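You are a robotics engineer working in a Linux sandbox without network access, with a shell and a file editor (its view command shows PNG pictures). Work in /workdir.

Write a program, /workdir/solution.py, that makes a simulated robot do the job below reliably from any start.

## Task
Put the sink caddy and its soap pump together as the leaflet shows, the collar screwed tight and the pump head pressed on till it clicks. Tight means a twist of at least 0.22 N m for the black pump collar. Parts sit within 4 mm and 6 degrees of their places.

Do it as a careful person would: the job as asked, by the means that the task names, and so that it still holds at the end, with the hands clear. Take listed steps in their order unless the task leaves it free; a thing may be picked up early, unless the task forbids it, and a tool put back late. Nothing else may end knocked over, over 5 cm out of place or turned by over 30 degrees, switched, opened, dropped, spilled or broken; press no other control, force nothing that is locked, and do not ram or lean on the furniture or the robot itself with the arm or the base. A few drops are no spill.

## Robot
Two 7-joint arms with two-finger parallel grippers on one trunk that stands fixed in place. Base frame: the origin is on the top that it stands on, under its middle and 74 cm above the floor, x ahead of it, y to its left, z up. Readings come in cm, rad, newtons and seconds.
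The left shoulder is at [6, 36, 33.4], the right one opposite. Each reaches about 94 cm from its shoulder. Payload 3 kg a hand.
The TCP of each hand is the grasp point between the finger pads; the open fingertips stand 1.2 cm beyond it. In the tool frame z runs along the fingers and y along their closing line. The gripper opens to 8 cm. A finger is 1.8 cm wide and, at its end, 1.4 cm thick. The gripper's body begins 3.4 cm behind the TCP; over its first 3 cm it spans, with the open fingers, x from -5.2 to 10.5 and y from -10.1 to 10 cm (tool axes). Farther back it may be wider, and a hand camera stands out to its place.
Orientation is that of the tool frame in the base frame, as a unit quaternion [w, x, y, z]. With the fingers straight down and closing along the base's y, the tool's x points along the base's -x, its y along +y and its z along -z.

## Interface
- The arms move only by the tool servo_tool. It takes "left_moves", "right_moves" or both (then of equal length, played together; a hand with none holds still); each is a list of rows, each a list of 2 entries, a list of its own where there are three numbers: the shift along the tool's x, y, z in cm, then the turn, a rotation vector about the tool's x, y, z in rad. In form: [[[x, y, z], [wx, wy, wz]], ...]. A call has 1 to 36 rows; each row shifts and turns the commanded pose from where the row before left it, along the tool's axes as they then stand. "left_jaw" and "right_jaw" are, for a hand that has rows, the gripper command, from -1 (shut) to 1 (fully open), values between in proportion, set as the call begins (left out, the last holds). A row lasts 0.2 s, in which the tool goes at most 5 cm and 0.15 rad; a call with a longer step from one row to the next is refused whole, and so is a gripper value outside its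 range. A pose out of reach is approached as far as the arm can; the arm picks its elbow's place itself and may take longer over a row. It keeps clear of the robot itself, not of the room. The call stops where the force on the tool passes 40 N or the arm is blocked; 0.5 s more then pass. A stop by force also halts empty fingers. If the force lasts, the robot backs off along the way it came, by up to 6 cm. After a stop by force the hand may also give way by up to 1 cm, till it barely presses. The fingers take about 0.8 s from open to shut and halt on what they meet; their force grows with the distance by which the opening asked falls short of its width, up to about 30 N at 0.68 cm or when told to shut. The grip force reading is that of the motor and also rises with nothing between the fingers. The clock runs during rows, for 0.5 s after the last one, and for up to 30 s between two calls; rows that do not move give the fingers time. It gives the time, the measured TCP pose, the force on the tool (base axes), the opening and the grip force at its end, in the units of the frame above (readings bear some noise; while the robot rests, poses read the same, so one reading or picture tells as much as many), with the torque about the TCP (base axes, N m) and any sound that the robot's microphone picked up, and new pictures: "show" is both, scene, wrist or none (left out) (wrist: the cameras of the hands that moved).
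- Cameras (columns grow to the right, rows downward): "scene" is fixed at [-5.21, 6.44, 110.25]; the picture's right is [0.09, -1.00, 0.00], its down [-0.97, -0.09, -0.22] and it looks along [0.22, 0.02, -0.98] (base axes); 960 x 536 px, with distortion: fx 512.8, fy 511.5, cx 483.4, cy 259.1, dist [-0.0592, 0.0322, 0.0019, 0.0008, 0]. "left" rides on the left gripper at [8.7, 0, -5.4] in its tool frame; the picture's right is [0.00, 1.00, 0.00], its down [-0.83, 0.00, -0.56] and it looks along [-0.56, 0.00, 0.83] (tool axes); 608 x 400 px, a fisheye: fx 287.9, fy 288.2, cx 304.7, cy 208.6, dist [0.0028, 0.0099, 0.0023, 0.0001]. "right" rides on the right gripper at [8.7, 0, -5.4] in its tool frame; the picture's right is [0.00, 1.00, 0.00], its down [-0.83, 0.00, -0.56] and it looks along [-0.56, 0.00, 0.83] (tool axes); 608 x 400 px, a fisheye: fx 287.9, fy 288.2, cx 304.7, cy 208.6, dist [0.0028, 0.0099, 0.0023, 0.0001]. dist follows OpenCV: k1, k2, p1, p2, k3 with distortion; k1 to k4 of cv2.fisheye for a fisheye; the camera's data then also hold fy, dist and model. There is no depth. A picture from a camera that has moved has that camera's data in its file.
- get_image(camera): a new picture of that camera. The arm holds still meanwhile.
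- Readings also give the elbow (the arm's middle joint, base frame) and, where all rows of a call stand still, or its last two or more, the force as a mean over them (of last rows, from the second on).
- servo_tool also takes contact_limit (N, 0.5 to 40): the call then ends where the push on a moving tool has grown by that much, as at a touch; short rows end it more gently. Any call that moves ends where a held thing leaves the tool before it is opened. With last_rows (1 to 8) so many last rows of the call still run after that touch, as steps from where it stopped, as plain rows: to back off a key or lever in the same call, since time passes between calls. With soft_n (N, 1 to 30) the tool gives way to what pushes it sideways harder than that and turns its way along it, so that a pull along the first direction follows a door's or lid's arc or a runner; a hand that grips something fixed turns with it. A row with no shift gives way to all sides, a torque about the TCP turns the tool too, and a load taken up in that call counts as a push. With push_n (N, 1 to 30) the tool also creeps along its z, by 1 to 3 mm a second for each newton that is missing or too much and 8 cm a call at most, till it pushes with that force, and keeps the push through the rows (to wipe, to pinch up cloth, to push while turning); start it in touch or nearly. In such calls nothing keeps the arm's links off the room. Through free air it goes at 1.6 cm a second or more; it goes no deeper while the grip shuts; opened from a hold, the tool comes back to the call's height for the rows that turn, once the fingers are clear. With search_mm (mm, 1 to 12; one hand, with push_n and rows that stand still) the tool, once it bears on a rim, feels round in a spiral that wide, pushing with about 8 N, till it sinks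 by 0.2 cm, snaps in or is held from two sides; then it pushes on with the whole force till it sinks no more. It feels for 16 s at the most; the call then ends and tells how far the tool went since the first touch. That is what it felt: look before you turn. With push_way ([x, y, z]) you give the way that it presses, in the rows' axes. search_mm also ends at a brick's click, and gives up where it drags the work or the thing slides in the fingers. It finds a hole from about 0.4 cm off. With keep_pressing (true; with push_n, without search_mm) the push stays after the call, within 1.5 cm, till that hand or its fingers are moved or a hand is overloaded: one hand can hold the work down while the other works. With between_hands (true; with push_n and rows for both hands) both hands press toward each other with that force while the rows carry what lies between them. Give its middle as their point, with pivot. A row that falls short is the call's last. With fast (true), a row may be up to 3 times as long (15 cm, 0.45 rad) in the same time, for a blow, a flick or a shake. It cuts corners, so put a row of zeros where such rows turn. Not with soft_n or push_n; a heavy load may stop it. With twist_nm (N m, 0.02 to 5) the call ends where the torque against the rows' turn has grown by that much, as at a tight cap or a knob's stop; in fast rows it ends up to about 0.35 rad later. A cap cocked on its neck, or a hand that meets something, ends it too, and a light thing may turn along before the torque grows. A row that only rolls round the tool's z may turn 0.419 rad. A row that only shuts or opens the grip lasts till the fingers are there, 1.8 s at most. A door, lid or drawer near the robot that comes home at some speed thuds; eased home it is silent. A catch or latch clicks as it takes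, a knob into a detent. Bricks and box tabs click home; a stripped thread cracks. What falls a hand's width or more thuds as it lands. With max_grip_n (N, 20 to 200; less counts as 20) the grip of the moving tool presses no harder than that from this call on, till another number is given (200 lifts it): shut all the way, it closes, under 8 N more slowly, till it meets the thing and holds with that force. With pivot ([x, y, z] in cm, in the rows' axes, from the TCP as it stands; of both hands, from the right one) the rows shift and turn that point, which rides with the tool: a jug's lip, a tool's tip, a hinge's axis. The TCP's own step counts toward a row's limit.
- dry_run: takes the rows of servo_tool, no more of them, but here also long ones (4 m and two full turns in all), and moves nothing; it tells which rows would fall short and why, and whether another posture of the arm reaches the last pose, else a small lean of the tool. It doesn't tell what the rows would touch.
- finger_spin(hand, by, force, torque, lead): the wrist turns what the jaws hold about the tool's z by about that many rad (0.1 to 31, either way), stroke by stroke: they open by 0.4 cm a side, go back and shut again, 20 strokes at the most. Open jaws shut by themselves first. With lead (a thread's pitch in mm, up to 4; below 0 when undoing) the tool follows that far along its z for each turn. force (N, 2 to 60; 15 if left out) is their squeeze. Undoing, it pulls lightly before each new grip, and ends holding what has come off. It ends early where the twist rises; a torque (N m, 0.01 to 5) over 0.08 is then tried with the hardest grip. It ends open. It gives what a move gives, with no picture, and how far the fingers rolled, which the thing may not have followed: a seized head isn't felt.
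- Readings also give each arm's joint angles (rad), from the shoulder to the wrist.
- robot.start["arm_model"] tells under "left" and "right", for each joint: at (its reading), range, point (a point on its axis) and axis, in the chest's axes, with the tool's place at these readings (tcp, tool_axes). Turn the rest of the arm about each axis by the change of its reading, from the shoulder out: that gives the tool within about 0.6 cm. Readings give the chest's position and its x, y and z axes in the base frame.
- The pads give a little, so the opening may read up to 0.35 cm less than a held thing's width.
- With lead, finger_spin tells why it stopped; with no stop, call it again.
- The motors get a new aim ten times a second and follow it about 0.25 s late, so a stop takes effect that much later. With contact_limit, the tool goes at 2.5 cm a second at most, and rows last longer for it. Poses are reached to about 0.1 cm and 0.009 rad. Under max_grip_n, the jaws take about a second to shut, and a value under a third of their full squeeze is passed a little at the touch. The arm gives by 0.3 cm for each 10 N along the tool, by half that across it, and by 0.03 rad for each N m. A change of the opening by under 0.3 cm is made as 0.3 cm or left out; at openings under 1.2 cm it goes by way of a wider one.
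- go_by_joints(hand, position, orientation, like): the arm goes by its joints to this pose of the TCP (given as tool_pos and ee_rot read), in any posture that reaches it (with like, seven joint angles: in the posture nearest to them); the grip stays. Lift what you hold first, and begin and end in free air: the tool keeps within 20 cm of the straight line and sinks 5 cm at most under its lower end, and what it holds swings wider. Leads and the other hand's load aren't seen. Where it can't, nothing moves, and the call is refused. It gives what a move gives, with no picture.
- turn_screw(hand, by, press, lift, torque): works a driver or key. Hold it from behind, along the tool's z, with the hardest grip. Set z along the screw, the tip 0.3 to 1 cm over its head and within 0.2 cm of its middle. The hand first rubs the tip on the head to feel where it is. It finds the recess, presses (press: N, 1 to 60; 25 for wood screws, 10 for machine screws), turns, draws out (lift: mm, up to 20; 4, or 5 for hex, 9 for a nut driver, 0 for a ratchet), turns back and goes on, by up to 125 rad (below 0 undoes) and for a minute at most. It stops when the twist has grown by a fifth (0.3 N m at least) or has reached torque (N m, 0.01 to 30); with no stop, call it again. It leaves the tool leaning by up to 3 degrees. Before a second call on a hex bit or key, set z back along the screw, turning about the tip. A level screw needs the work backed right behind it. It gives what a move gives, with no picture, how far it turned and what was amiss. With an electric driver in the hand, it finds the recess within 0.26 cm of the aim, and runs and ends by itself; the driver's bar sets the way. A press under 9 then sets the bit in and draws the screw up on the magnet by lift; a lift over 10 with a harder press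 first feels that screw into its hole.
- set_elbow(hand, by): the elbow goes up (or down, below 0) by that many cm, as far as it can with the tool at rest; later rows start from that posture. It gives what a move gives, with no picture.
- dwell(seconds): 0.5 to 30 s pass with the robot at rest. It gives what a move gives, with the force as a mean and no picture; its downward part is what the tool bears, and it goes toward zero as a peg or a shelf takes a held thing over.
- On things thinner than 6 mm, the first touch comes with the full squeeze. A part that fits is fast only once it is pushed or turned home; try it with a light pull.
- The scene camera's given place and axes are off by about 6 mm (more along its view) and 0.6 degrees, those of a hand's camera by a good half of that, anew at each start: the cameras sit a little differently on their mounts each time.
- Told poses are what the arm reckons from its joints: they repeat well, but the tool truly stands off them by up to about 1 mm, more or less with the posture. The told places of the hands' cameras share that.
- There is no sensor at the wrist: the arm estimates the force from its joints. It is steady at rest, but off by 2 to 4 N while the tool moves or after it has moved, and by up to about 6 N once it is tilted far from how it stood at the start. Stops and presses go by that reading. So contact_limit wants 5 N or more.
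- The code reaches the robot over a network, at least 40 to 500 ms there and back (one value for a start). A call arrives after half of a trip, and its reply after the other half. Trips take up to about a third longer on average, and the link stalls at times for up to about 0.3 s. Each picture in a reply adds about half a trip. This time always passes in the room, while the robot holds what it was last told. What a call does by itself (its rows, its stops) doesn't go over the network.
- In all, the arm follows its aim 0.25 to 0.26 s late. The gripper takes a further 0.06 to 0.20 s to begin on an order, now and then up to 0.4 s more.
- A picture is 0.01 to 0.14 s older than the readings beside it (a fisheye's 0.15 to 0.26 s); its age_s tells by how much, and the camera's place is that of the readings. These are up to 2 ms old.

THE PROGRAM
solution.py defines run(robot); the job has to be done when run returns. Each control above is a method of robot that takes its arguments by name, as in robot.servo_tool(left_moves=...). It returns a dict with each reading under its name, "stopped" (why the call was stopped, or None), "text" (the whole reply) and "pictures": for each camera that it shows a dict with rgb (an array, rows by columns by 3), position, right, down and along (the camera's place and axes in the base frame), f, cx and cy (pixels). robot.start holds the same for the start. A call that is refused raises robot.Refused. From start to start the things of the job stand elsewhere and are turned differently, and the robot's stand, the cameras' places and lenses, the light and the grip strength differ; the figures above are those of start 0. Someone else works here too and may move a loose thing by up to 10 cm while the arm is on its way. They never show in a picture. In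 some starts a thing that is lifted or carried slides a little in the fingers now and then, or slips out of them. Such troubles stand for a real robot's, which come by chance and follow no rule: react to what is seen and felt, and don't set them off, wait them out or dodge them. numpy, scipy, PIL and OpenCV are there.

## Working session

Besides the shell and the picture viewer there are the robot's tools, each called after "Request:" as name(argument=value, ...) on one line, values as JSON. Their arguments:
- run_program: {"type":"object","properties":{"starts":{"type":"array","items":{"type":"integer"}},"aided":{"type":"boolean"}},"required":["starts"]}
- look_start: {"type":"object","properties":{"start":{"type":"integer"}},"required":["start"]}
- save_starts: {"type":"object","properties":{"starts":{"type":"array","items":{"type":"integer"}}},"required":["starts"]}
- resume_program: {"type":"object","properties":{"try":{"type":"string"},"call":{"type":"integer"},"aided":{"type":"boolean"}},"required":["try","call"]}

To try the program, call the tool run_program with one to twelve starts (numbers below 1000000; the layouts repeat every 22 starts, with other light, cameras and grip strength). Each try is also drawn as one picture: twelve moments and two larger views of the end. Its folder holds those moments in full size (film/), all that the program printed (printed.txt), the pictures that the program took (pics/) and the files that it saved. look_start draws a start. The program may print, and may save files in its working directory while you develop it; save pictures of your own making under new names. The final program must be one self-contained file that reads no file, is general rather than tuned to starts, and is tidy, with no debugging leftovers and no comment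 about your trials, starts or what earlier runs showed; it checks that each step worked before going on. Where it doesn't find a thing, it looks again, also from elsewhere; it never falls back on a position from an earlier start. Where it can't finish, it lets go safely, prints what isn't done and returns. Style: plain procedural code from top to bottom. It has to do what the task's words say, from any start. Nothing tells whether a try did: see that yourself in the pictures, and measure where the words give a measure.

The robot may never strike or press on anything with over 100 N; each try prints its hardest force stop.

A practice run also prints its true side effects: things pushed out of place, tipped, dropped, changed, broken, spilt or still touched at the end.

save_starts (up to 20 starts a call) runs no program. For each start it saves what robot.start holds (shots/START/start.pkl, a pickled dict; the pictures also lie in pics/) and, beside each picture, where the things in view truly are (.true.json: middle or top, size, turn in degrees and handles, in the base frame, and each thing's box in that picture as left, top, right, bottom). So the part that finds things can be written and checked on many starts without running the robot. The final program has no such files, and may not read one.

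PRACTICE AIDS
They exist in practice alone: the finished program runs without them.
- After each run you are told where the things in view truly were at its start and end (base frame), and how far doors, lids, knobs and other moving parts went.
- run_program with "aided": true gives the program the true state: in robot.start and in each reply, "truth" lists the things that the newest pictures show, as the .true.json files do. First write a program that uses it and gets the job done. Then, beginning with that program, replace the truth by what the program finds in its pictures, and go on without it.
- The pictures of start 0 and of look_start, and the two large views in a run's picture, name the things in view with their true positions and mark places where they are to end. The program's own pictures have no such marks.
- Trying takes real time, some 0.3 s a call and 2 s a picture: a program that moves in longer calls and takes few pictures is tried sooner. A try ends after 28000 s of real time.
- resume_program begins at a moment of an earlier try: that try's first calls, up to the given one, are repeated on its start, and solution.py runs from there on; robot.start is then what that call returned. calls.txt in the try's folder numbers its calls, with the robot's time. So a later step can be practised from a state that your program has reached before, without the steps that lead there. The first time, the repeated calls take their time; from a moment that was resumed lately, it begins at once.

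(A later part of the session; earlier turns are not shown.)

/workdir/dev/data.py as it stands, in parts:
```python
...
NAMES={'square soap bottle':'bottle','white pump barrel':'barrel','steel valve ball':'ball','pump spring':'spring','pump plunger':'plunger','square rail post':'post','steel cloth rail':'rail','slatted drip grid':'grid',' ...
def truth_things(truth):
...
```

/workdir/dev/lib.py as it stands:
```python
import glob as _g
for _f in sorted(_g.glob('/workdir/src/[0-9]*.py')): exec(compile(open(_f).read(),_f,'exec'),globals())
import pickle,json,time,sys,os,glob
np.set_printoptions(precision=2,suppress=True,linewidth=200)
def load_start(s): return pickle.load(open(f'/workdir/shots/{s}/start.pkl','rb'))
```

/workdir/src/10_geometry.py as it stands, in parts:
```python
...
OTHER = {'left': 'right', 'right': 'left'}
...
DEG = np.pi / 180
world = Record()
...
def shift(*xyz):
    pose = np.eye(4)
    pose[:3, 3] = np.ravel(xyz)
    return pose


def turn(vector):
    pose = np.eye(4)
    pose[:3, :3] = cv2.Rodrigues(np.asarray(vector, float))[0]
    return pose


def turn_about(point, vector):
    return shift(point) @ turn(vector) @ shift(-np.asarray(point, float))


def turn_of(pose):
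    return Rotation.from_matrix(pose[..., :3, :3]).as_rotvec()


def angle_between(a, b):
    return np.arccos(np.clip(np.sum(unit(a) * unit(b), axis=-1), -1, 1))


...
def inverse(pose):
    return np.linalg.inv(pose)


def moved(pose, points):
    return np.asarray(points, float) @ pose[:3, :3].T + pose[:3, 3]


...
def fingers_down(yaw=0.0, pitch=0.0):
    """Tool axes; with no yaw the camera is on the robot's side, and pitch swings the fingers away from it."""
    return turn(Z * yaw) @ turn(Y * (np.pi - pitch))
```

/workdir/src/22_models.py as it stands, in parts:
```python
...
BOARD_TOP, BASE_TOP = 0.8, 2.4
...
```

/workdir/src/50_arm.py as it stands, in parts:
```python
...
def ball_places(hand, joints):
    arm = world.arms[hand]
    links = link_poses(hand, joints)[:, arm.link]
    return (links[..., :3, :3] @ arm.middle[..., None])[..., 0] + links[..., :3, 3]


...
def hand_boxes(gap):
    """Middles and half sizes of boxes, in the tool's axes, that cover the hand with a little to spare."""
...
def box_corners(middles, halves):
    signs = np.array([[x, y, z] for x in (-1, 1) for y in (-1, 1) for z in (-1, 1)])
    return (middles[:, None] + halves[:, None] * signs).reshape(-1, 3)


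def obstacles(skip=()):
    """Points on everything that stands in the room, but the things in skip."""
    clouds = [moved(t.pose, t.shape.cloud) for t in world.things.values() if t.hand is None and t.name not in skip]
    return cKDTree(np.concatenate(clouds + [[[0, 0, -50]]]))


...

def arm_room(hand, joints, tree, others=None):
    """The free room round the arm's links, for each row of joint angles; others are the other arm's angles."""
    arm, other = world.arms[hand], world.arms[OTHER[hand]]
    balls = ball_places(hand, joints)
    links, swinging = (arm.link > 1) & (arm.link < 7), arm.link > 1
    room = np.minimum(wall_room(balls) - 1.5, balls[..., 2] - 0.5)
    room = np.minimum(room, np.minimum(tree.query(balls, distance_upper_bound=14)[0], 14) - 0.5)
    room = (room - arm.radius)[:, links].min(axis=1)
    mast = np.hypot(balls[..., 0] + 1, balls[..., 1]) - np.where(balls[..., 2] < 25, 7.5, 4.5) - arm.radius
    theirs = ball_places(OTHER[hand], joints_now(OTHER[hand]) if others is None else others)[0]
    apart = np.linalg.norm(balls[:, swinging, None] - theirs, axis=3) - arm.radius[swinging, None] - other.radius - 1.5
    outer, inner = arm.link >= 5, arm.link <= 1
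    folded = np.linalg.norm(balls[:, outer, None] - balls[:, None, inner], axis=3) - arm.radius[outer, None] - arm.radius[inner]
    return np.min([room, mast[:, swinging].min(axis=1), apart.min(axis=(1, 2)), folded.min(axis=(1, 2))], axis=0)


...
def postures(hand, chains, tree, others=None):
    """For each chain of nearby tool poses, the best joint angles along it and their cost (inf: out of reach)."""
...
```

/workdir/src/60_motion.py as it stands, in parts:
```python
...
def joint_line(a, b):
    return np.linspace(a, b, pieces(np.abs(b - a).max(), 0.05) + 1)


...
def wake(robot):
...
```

```bash
cd /workdir && head -50 runs/008_start0/log.txt; sort runs/008_start[23]/log.txt | uniq -c; cat > /tmp/t5.py <<'E'
exec(open('/workdir/dev/data.py').read())
for s in (2,3):
    out,st=pickle.load(open(f'runs/008_start{s}/legs.pkl','rb'));wake(Record(start=st));arm=world.arms['right']
    rows=[];t0=None
    for ok,q0,q,q1,t in out:
        L=joint_line(q0,q);b=ball_places('right',L)
        outer,inner=arm.link>=5,arm.link<=1
        f=np.linalg.norm(b[:,outer,None]-b[:,None,inner],axis=3)-arm.radius[outer,None]-arm.radius[inner]
        m=f.min(axis=(1,2));i,j=np.unravel_index(f[m.argmin()].argmin(),f.shape[1:])
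        rows.append((m.min(),m[-1],ok,arm.link[outer][i],j,np.minimum(q-arm.low,arm.high-q).min(),np.abs(q-q0).max(),np.abs(q-q1).max() if ok else 0,t-(t0 or t)));t0=t
    rows=np.array(sorted(rows));print(rows[(np.arange(len(rows))<12)|(rows[:,2]==0)])
    print('dq max',np.sort(rows[:,7])[-8:],'time fit',np.polyfit(rows[rows[:,2]==1,6],rows[rows[:,2]==1,8],1))
E
python /tmp/t5.py
```

```text
travel [ 0.     0.2    0.1    0.323 -0.118  0.229]
down4 [ 0.1   -0.4    0.     0.108 -0.039 -0.026] [-0.7 -1.7  3. ]
 side [ 0.205  0.411 -0.4    0.     0.    -0.026] cmd [ 0.305  0.011 -0.4  ]
  fix [ 0.205  0.411  0.7    0.108 -0.039 -0.026] cmd [0.51  0.423 0.3  ]
  fix [-0.395 -0.489  0.     0.108 -0.039 -0.026] cmd [ 0.115 -0.066  0.3  ]
 side [ 0.072  0.144 -0.2    0.108 -0.039 -0.026] cmd [0.187 0.078 0.1  ]
  fix [-0.028  0.144 -0.3    0.108 -0.039 -0.026] cmd [ 0.158  0.223 -0.2  ]
  fix [-0.028  0.144 -0.3    0.108 -0.039 -0.026] cmd [ 0.13   0.367 -0.5  ]
 side [ 0.109 -0.665  0.9    0.108 -0.039 -0.026] cmd [ 0.239 -0.298  0.4  ]
  fix [ 0.209  0.635 -0.6    0.     0.    -0.026] cmd [ 0.448  0.337 -0.2  ]
  fix [-0.191 -0.665  0.8    0.108 -0.039 -0.026] cmd [ 0.257 -0.328  0.6  ]
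 down.3 [-0.491 -0.165  0.3    0.108 -0.039 -0.026] cmd [-0.043  0.172  0.1  ] [-0.4 -3.   1.6]
 down.3 [-0.191 -0.265  0.3    0.108 -0.039 -0.026] cmd [0.257 0.072 0.1  ] [ 0.9 -1.8  0.9]
 down.3 [-0.291 -0.365  0.1    0.108 -0.039 -0.026] cmd [ 0.157 -0.028 -0.1  ] [-1.4 -0.8  1.5]
 down.3 [-0.191 -0.365  0.4    0.     0.    -0.026] cmd [ 0.257 -0.028  0.2  ] [ 0.6 -1.3  2.4]
 hop [ 0.318  0.28   0.4    0.108 -0.039 -0.026]
  hop2 [-0.182  0.28  -0.6    0.108 -0.039 -0.026]
 hop [ 0.284  0.179  0.1    0.108 -0.039 -0.026]
  hop2 [-0.416 -0.021  0.2    0.     0.    -0.026]
 hop [-0.181  0.339 -0.1    0.108 -0.039 -0.026]
  hop2 [ 0.119 -0.061  0.7    0.108 -0.039 -0.026]
travel [ 0.1   -0.3    0.    -0.023 -0.228  0.209]
down4 [ 0.2   -0.3   -0.4    0.114 -0.011  0.095] [-0.7 -1.1  0.6]
 side [ 0.345 -0.051 -0.2    0.     0.     0.095] cmd [ 0.545 -0.351 -0.6  ]
  fix [-0.655  0.049  0.6    0.103 -0.125  0.095] cmd [-0.109 -0.302  0.   ]
  fix [0.745 0.249 0.2   0.    0.    0.095] cmd [ 0.636 -0.053  0.2  ]
 side [-0.618 -0.112 -0.4    0.103 -0.125  0.095] cmd [ 0.018 -0.165 -0.2  ]
  fix [-0.418 -0.012 -0.3    0.103 -0.125  0.095] cmd [-0.4   -0.177 -0.5  ]
  fix [ 0.682  0.288  0.6   -0.011 -0.114  0.095] cmd [0.282 0.111 0.1  ]
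 side [-0.497 -0.052 -0.4    0.114 -0.011  0.095] cmd [-0.215  0.059 -0.3  ]
  fix [ 0.003  0.148  0.1   -0.011 -0.114  0.095] cmd [-0.212  0.206 -0.2  ]
  fix [ 0.003  0.148  0.     0.114 -0.011  0.095] cmd [-0.21   0.354 -0.2  ]
 down.3 [-0.297  0.048 -0.2    0.114 -0.011  0.095] cmd [-0.51   0.254 -0.4  ] [-0.3 -1.8  1.7]
 down.3 [ 0.403  0.148 -0.1   -0.011 -0.114  0.095] cmd [ 0.19   0.354 -0.3  ] [-1.1 -3.   0.8]
 down.3 [ 0.403  0.048 -0.1    0.114 -0.011  0.095] cmd [ 0.19   0.254 -0.3  ] [ 0.2 -3.4  0.9]
 down.3 [ 0.503 -0.052  0.1    0.114 -0.011  0.095] cmd [ 0.29   0.154 -0.1  ] [-1.4 -2.4  1.7]
 hop [ 0.425  0.305  0.     0.114 -0.011  0.095]
  hop2 [-0.475 -0.095  0.     0.114 -0.011  0.095]
 hop [ 0.383 -0.085 -0.1    0.114 -0.011  0.095]
  hop2 [-0.117  0.015 -0.2   -0.011 -0.114  0.095]
 hop [ 0.082 -0.22  -0.3    0.114 -0.011  0.095]
  hop2 [ 0.182 -0.22  -0.2    0.114 -0.011  0.095]
travel [-0.1    0.4    0.2   -0.034  0.227 -0.054]
down4 [ 0.4    0.1   -0.1   -0.165  0.323 -0.167] [-1.7 -1.5  3.1]
 side [-0.385 -0.243  0.1   -0.034  0.227 -0.167] cmd [ 0.015 -0.143  0.   ]
  fix [-0.385 -0.243  0.1   -0.034  0.227 -0.167] cmd [-0.37  -0.385  0.1  ]
  fix [ 0.315  0.257  0.    -0.165  0.323 -0.167] cmd [-0.055 -0.128  0.1  ]
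 side [ 0.456  0.097  0.1   -0.034  0.227 -0.167] cmd [ 0.401 -0.031  0.2  ]
  fix [-0.844 -0.003  0.    -0.034  0.227 -0.167] cmd [-0.443 -0.035  0.2  ]
  fix [ 0.556  0.097  0.1   -0.034  0.227 -0.167] cmd [0.113 0.062 0.3  ]
      2 the right arm refused a move (it found no way there; nothing moved)
      5 the right arm was stopped (stopped (right hand): the arm was blocked (forearm on something outside); the commanded pose is now the measured one)
      1 the right arm was stopped (stopped (right hand): the arm was blocked (hand on something outside); the commanded pose is now the measured one)
      1 the right arm was stopped (stopped (right hand): the arm was blocked; the commanded pose is now the measured one)
      1 the right arm was stopped (stopped (right hand): the force on the tool passed its limit at 40 N (the readings are from after the stop); the commanded pose is now the measured one)
[[0.54 0.54 1.   5.   6.   0.03 1.34 0.06 2.8 ]
 [0.55 1.91 1.   5.   6.   0.06 3.15 0.07 5.1 ]
 [0.7  0.7  1.   5.   6.   0.02 0.78 0.01 2.1 ]
 [0.74 2.34 1.   5.   4.   0.05 1.78 0.05 4.2 ]
 [0.74 4.99 1.   5.   6.   0.12 0.52 0.02 1.6 ]
 [0.75 0.75 1.   5.   6.   0.05 1.24 0.04 2.7 ]
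 [0.97 0.97 1.   5.   6.   0.03 3.61 0.06 7.  ]
 [0.98 0.98 1.   5.   4.   0.03 0.54 0.04 1.7 ]
 [1.03 3.95 1.   5.   6.   0.1  1.85 0.07 3.3 ]
 [1.05 1.05 1.   5.   6.   0.02 0.8  0.02 2.1 ]
 [1.06 1.44 1.   5.   6.   0.02 0.67 0.05 1.9 ]
 [1.12 4.79 1.   5.   6.   0.1  1.93 0.03 4.  ]
 [2.23 2.86 0.   5.   6.   0.14 2.41 0.   1.8 ]]
dq max [0.06 0.07 0.07 0.07 0.07 0.07 0.08 0.08] time fit [1.65 0.83]
[[0.04 4.1  1.   5.   6.   0.06 0.89 0.01 2.4 ]
 [0.16 6.45 1.   5.   6.   0.12 4.17 0.09 7.  ]
 [0.21 0.21 1.   5.   6.   0.02 0.27 0.03 1.6 ]
 [0.21 0.21 1.   5.   6.   0.02 4.24 0.01 7.6 ]
 [0.39 0.39 1.   5.   4.   0.03 0.71 0.03 2.2 ]
 [0.42 0.42 0.   5.   4.   0.03 1.12 0.   1.6 ]
 [0.45 4.   1.   5.   4.   0.17 0.91 0.08 2.5 ]
 [0.47 2.4  1.   5.   4.   0.13 1.52 0.06 3.5 ]
 [0.59 0.59 1.   5.   4.   0.03 2.33 0.02 4.3 ]
 [0.66 0.66 0.   5.   6.   0.03 2.15 0.   0.  ]
 [0.84 0.84 0.   5.   4.   0.02 2.04 0.   5.7 ]
 [0.99 7.52 1.   5.   4.   0.07 2.32 0.02 6.1 ]
 [1.21 4.44 0.   7.   1.   0.2  3.74 0.   0.  ]
 [2.09 2.09 0.   5.   4.   0.08 0.51 0.   1.7 ]
 [2.11 5.55 0.   5.   4.   0.1  3.41 0.   1.4 ]
 [2.7  3.4  0.   5.   4.   0.03 0.72 0.   3.4 ]
 [2.84 2.84 0.   7.   4.   0.07 2.2  0.   3.  ]
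 [4.22 5.98 0.   5.   4.   0.13 1.98 0.   5.3 ]]
dq max [0.06 0.06 0.07 0.07 0.07 0.07 0.08 0.09] time fit [1.53 1.44]
```

```bash
cd /workdir
python - <<'E'
s=open('/workdir/src/50_arm.py').read()
a=s.index('def obstacles(');b=s.index('def arm_room(')
s=s[:a]+'''def obstacles(skip=(), above=-1.0):
    """Points on everything that stands in the room, but the things in skip."""
    clouds = [moved(t.pose, t.shape.cloud) for t in world.things.values() if t.hand is None and t.name not in skip]
    points = np.concatenate(clouds + [[[0, 0, 500]]])
    return cKDTree(points[points[:, 2] > above])


def wall_room(points):
    """The distance to the walls behind and to the left, and to what stands on the next table to the right."""
    back, left, right = world.walls
    return np.min([back - points[..., 0], left - points[..., 1], np.maximum(points[..., 1] - right, points[..., 2] - 30)], axis=0)


def box_room(points, gap):
    """The least distance of points, given in the tool's axes, from the hand."""
    middles, halves = hand_boxes(gap)
    points = points[(np.abs(points - [2.6, 0, -6.9]) < [12.2, 14.5, 12.1]).all(axis=1)].astype(np.float32)
    if len(points) == 0:
        return 4.0
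    out = [np.abs(points[:, k, None] - middles[:, k].astype(np.float32)) - halves[:, k].astype(np.float32) for k in range(3)]
    inside = np.maximum(np.maximum(out[0], out[1]), out[2]).min()
    return float(inside if inside < 0 else np.sqrt(sum(np.maximum(side, 0) ** 2 for side in out).min()))


def hand_room(tools, gap, tree, load=None):
    """The free room, up to 4 cm, round the hand and the points it carries, for each tool pose."""
    tools = np.asarray(tools)
    corners = box_corners(*hand_boxes(gap))
    hull = np.vstack([[[0, -5, -8], [0, 5, -8], [5, 0, -6], [0, 0, -2]], corners, np.zeros((0, 3)) if load is None else load])
    hull = hull @ np.swapaxes(tools[:, :3, :3], 1, 2) + tools[:, None, :3, 3]
    room = np.minimum(4, np.minimum(hull[..., 2], wall_room(hull) - 1).min(axis=1))
    close = (tree.query(hull[:, :4], distance_upper_bound=14)[0] < [14, 14, 11, 11.5]).any(axis=1)
    for i in np.flatnonzero(close & (room > -1)):
        room[i] = min(room[i], box_room((tree.data - tools[i, :3, 3]) @ tools[i, :3, :3], gap))
    if load is not None:
        room = np.minimum(room, tree.query(hull[:, -len(load):], distance_upper_bound=4.2)[0].min(axis=1) - 0.2)
    return room


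'''+s[b:]
s=s.replace('''    folded = np.linalg.norm(balls[:, outer, None] - balls[:, None, inner], axis=3) - arm.radius[outer, None] - arm.radius[inner]
''','''    folded = np.linalg.norm(balls[:, outer, None] - balls[:, None, inner], axis=3) - arm.radius[inner]
    folded -= (arm.radius + np.where(arm.link == 7, 1.5, 0.5))[outer, None]
''')
open('/workdir/src/50_arm.py','w').write(s)
E
cat > src/70_plan.py <<'E'
# ---------------------------------------------------------------- choosing grips

# For each kind: the turns about its axis that look alike, and its grips (bearing, width between the pads, heights).
HOLDS = {
    'bottle': (4, [(0, 5.6, (8.2, 6.5, 5.0))]),
    'barrel': (24, [(0, 2.18, (11.55, 11.9))]),
    'ball': (24, [(0, 1.4, (0.85,))]),
    'spring': (24, [(0, 1.45, (2.05, 1.75))]),
    'plunger': (24, [(0, 0.9, (3.7, 3.1))]),
    'collar': (24, [(0, 3.75, (2.05, 1.6))]),
    'head': (1, [(bearing, 2.6, (1.3,)) for bearing in (0, 180, 30, -30, 150, 210)]),
    'post': (2, [(0, 1.4, (11.5,)), (90, 1.4, (11.5,))]),
    'rail': (24, [(0, 1.0, (11.0, 12.5))]),
    'cup': (24, [(0, 5.6, (3.4,))]),
    'grid': (2, [(90, 5.6, (1.2,))]),
    'brush': (24, [(0, 3.34, (6.4,))]),
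    'stone': (2, [(0, 6.2, (1.6,)), (90, 3.8, (1.6,))])}
BACK_OFF = 7.0


def alike(thing):
    """The turns after which the thing looks the same."""
    count, middle = HOLDS[thing.kind][0], thing.shape.middle
    turns = [turn(Z * 2 * np.pi * k / count) for k in range(count)]
    tips = {'ball': np.array([0, 15, -15, 30, -30]) * DEG, 'spring': (0, np.pi), 'stone': (0, np.pi)}.get(thing.kind, (0,))
    return np.array([one @ turn_about(middle, Y * tip) for tip in tips for one in turns])


def grips(thing):
    """Ways to hold the thing: the tool's pose in its axes, the width between the pads and a cost."""
    found = []
    for bearing, width, heights in HOLDS[thing.kind][1]:
        for rank, height in enumerate(heights):
            for pitch in (0,) if thing.kind == 'ball' else range(-105, 106, 15):
                for across, deep in ((0, 0.5), (0, 0.85), (0.55 * np.sign(pitch), 0.85), (-0.55 * np.sign(pitch), 0.85))[:4 if pitch else 2]:
                    pose = shift(Z * height) @ fingers_down(bearing * DEG, pitch * DEG) @ shift(-across, 0, -deep)
                    if box_room(moved(inverse(pose), thing.shape.cloud), width + 0.25) > 0:
                        found.append(Record(pose=pose, width=width, open=min(8, width + 1.6),
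                                            cost=0.4 * rank + 1.2 * (deep - 0.5) + abs(across) + 0.2 * bool(bearing % 90)))
    return found


def lean_cost(tools):
    """Upright hands are the easiest to place."""
    return 1.1 * angle_between(tools[..., :3, 2], -Z) ** 2


def best_chain(hand, chains, costs, tree):
    """Of these chains of tool poses, the one that costs least with its arm's posture: number, joints and cost."""
    order = np.argsort(costs)[:np.isfinite(costs).sum()][:24]
    if len(order) == 0:
        return Record(cost=np.inf)
    routes, extra = postures(hand, chains[order], tree, world.arms[OTHER[hand]].rest)
    extra += costs[order] + shun(hand, chains[order, 0])
    return Record(number=order[extra.argmin()], joints=routes[extra.argmin()], cost=extra.min(), chain=chains[order[extra.argmin()]])


def shun(hand, tools):
    """A cost for poses like those at which this hand has met trouble."""
    cost = np.zeros(len(tools))
    for other, tool in world.troubles:
        apart = np.linalg.norm(tools[:, :3, 3] - tool[:3, 3], axis=1) / 8 + np.linalg.norm(turn_of(tools @ inverse(tool)), axis=1) / 0.6
        cost += 4 * np.exp(-apart ** 2) * (other == hand)
    return cost


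def chain_costs(chains, gap, scene):
    """What it costs the hand to pass these chains of poses; the second of each is the tightest."""
    costs = lean_cost(chains[:, 1])
    for k in (1, 0, *range(2, chains.shape[1])):
        free = np.flatnonzero(np.isfinite(costs))
        if len(free):
            costs[free[hand_room(chains[free, k], gap, scene.all) < (0.07 if k == 1 else 0.3)]] = np.inf
    for k in np.flatnonzero(np.isfinite(costs)):
        costs[k] += 2.5 * np.exp(-box_room(moved(inverse(chains[k, 1]), scene.others.data), gap) / 0.6)
    return costs


def make_scene(skip, close=()):
    return Record(all=obstacles(skip), others=obstacles([*skip, *close], BOARD_TOP + 0.1))


def pick_options(thing, grip, scene):
    tools = thing.pose @ alike(thing) @ grip.pose
    lift = shift(Z * (7.5 if thing.kind == 'barrel' else 5))
    chains = np.stack([tools @ shift(-Z * BACK_OFF), tools, lift @ tools, tools @ shift(-Z * 2.5)], axis=1)
    return chains, chain_costs(chains, grip.open, scene)


def place_options(thing, grip, seat, scene):
    """The chains of tool poses that set the thing into the seat; it is let go early where the fingers need it."""
    poses = seat.pose @ alike(thing)[:1 if seat.exact else None]
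    for early in np.arange(0, seat.early + 0.01, 0.2):
        tools = shift(-seat.way * early) @ poses @ grip.pose
        chains = np.stack([shift(-seat.way * (seat.depth + 3)) @ poses @ grip.pose, tools, tools @ shift(-Z * BACK_OFF), tools @ shift(-Z * 2.5)], axis=1)
        costs = chain_costs(chains, min(8, grip.width + 1.0), scene) + early
        if np.isfinite(costs).any():
            break
    return chains, costs, poses, early


def make_seat(pose, depth, on=(), way=-Z, early=0.0, exact=False):
    """Where a thing is to go: it comes along way, and is depth cm from its pose when it enters the things it is set on."""
    return Record(pose=pose, depth=depth, on=on, way=np.asarray(way, float), early=early, exact=exact)


def plan_move(thing, seat, hands):
    """The best hand and grip to take the thing to the seat (None: there is none); the first hand is preferred."""
    there, here = make_scene([thing.name], seat.on), make_scene([thing.name])
    turns, options = alike(thing), []
    for grip in grips(thing):
        least = lean_cost(thing.pose @ turns @ grip.pose).min() + lean_cost(seat.pose @ turns @ grip.pose).min()
        options.append((grip.cost + least, len(options), grip))
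    best = None
    for least, _, grip in sorted(options):
        if best and least + 0.7 > best.cost or least > 7:
            break
        pick_chains, pick_costs = pick_options(thing, grip, here)
        if not np.isfinite(pick_costs.min()):
            continue
        place_chains, place_costs, poses, early = place_options(thing, grip, seat, there)
        for rank, hand in enumerate(hands):
            cost = grip.cost + 1.0 * rank
            if not cost + pick_costs.min() + place_costs.min() + 0.7 < (best.cost if best else np.inf):
                continue
            pick = best_chain(hand, pick_chains, pick_costs, here.all)
            place = best_chain(hand, place_chains, place_costs, there.all) if np.isfinite(pick.cost) else pick
            cost += pick.cost + place.cost
            if cost < (best.cost if best else np.inf):
                best = Record(hand=hand, grip=grip, cost=cost, pick=pick, turn=turns[pick.number], place=place)
    return best


E
cat > /tmp/t6.py <<'E'
exec(open('/workdir/dev/data.py').read())
def truth_world(s):
    st=load_start(s);wake(Record(start=st));world.troubles=[]
    tr=[t for f in glob.glob(f'/workdir/shots/{s}/pics/*.true.json') for t in json.load(open(f))['things']]
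    T={}
    for f in sorted(glob.glob(f'/workdir/shots/{s}/pics/*.true.json')):
        for n,t in truth_things(json.load(open(f))['things']).items(): T.setdefault(n,t)
    world.things=T
    return T
for s in range(22):
    T=truth_world(s);print(s,[n for n in list(NAMES.values()) if n not in T and n!='post'],T['base'].truth['centre'] if 'base' in T else None,[(n,t.truth['tilt']) for n,t in T.items() if t.truth['tilt'] and n!='rail'])
E
python /tmp/t6.py
```

```text
0 ['caddy board', 'base'] None [('bottle', 14), ('grid', 13), ('collar', 16)]
1 ['caddy board', 'base'] None [('grid', 9)]
2 ['caddy board', 'base'] None [('grid', 5)]
3 ['caddy board', 'base'] None [('ball', 39), ('grid', 8), ('stone', 11)]
4 ['collar', 'head', 'caddy board'] [29.0, 15.8, 1.2] [('plunger', 95)]
5 ['caddy board', 'base'] None [('stone', 7)]
6 ['pump board', 'base'] None [('collar', 21)]
7 ['caddy board', 'base'] None []
8 ['caddy board', 'base'] None [('ball', 112)]
9 ['pump board', 'caddy board'] [34.0, 0.8, 1.2] [('grid', 8)]
10 ['caddy board', 'base'] None [('stone', 14)]
11 ['caddy board', 'base'] None []
12 ['head', 'base'] None []
13 ['caddy board', 'base'] None [('plunger', 95), ('grid', 5), ('cup', 13), ('collar', 16)]
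14 ['caddy board', 'base'] None []
15 ['caddy board', 'base'] None [('grid', 6), ('collar', 14)]
16 ['pump board', 'base'] None [('bottle', 90), ('plunger', 95)]
17 ['caddy board', 'base'] None [('ball', 112), ('plunger', 95), ('grid', 6)]
18 ['caddy board', 'base'] None [('plunger', 95), ('head', 23)]
19 ['caddy board', 'base'] None [('ball', 1), ('spring', 90)]
20 ['caddy board', 'base'] None [('stone', 9)]
21 ['caddy board', 'base'] None [('bottle', 9), ('brush', 90)]
```

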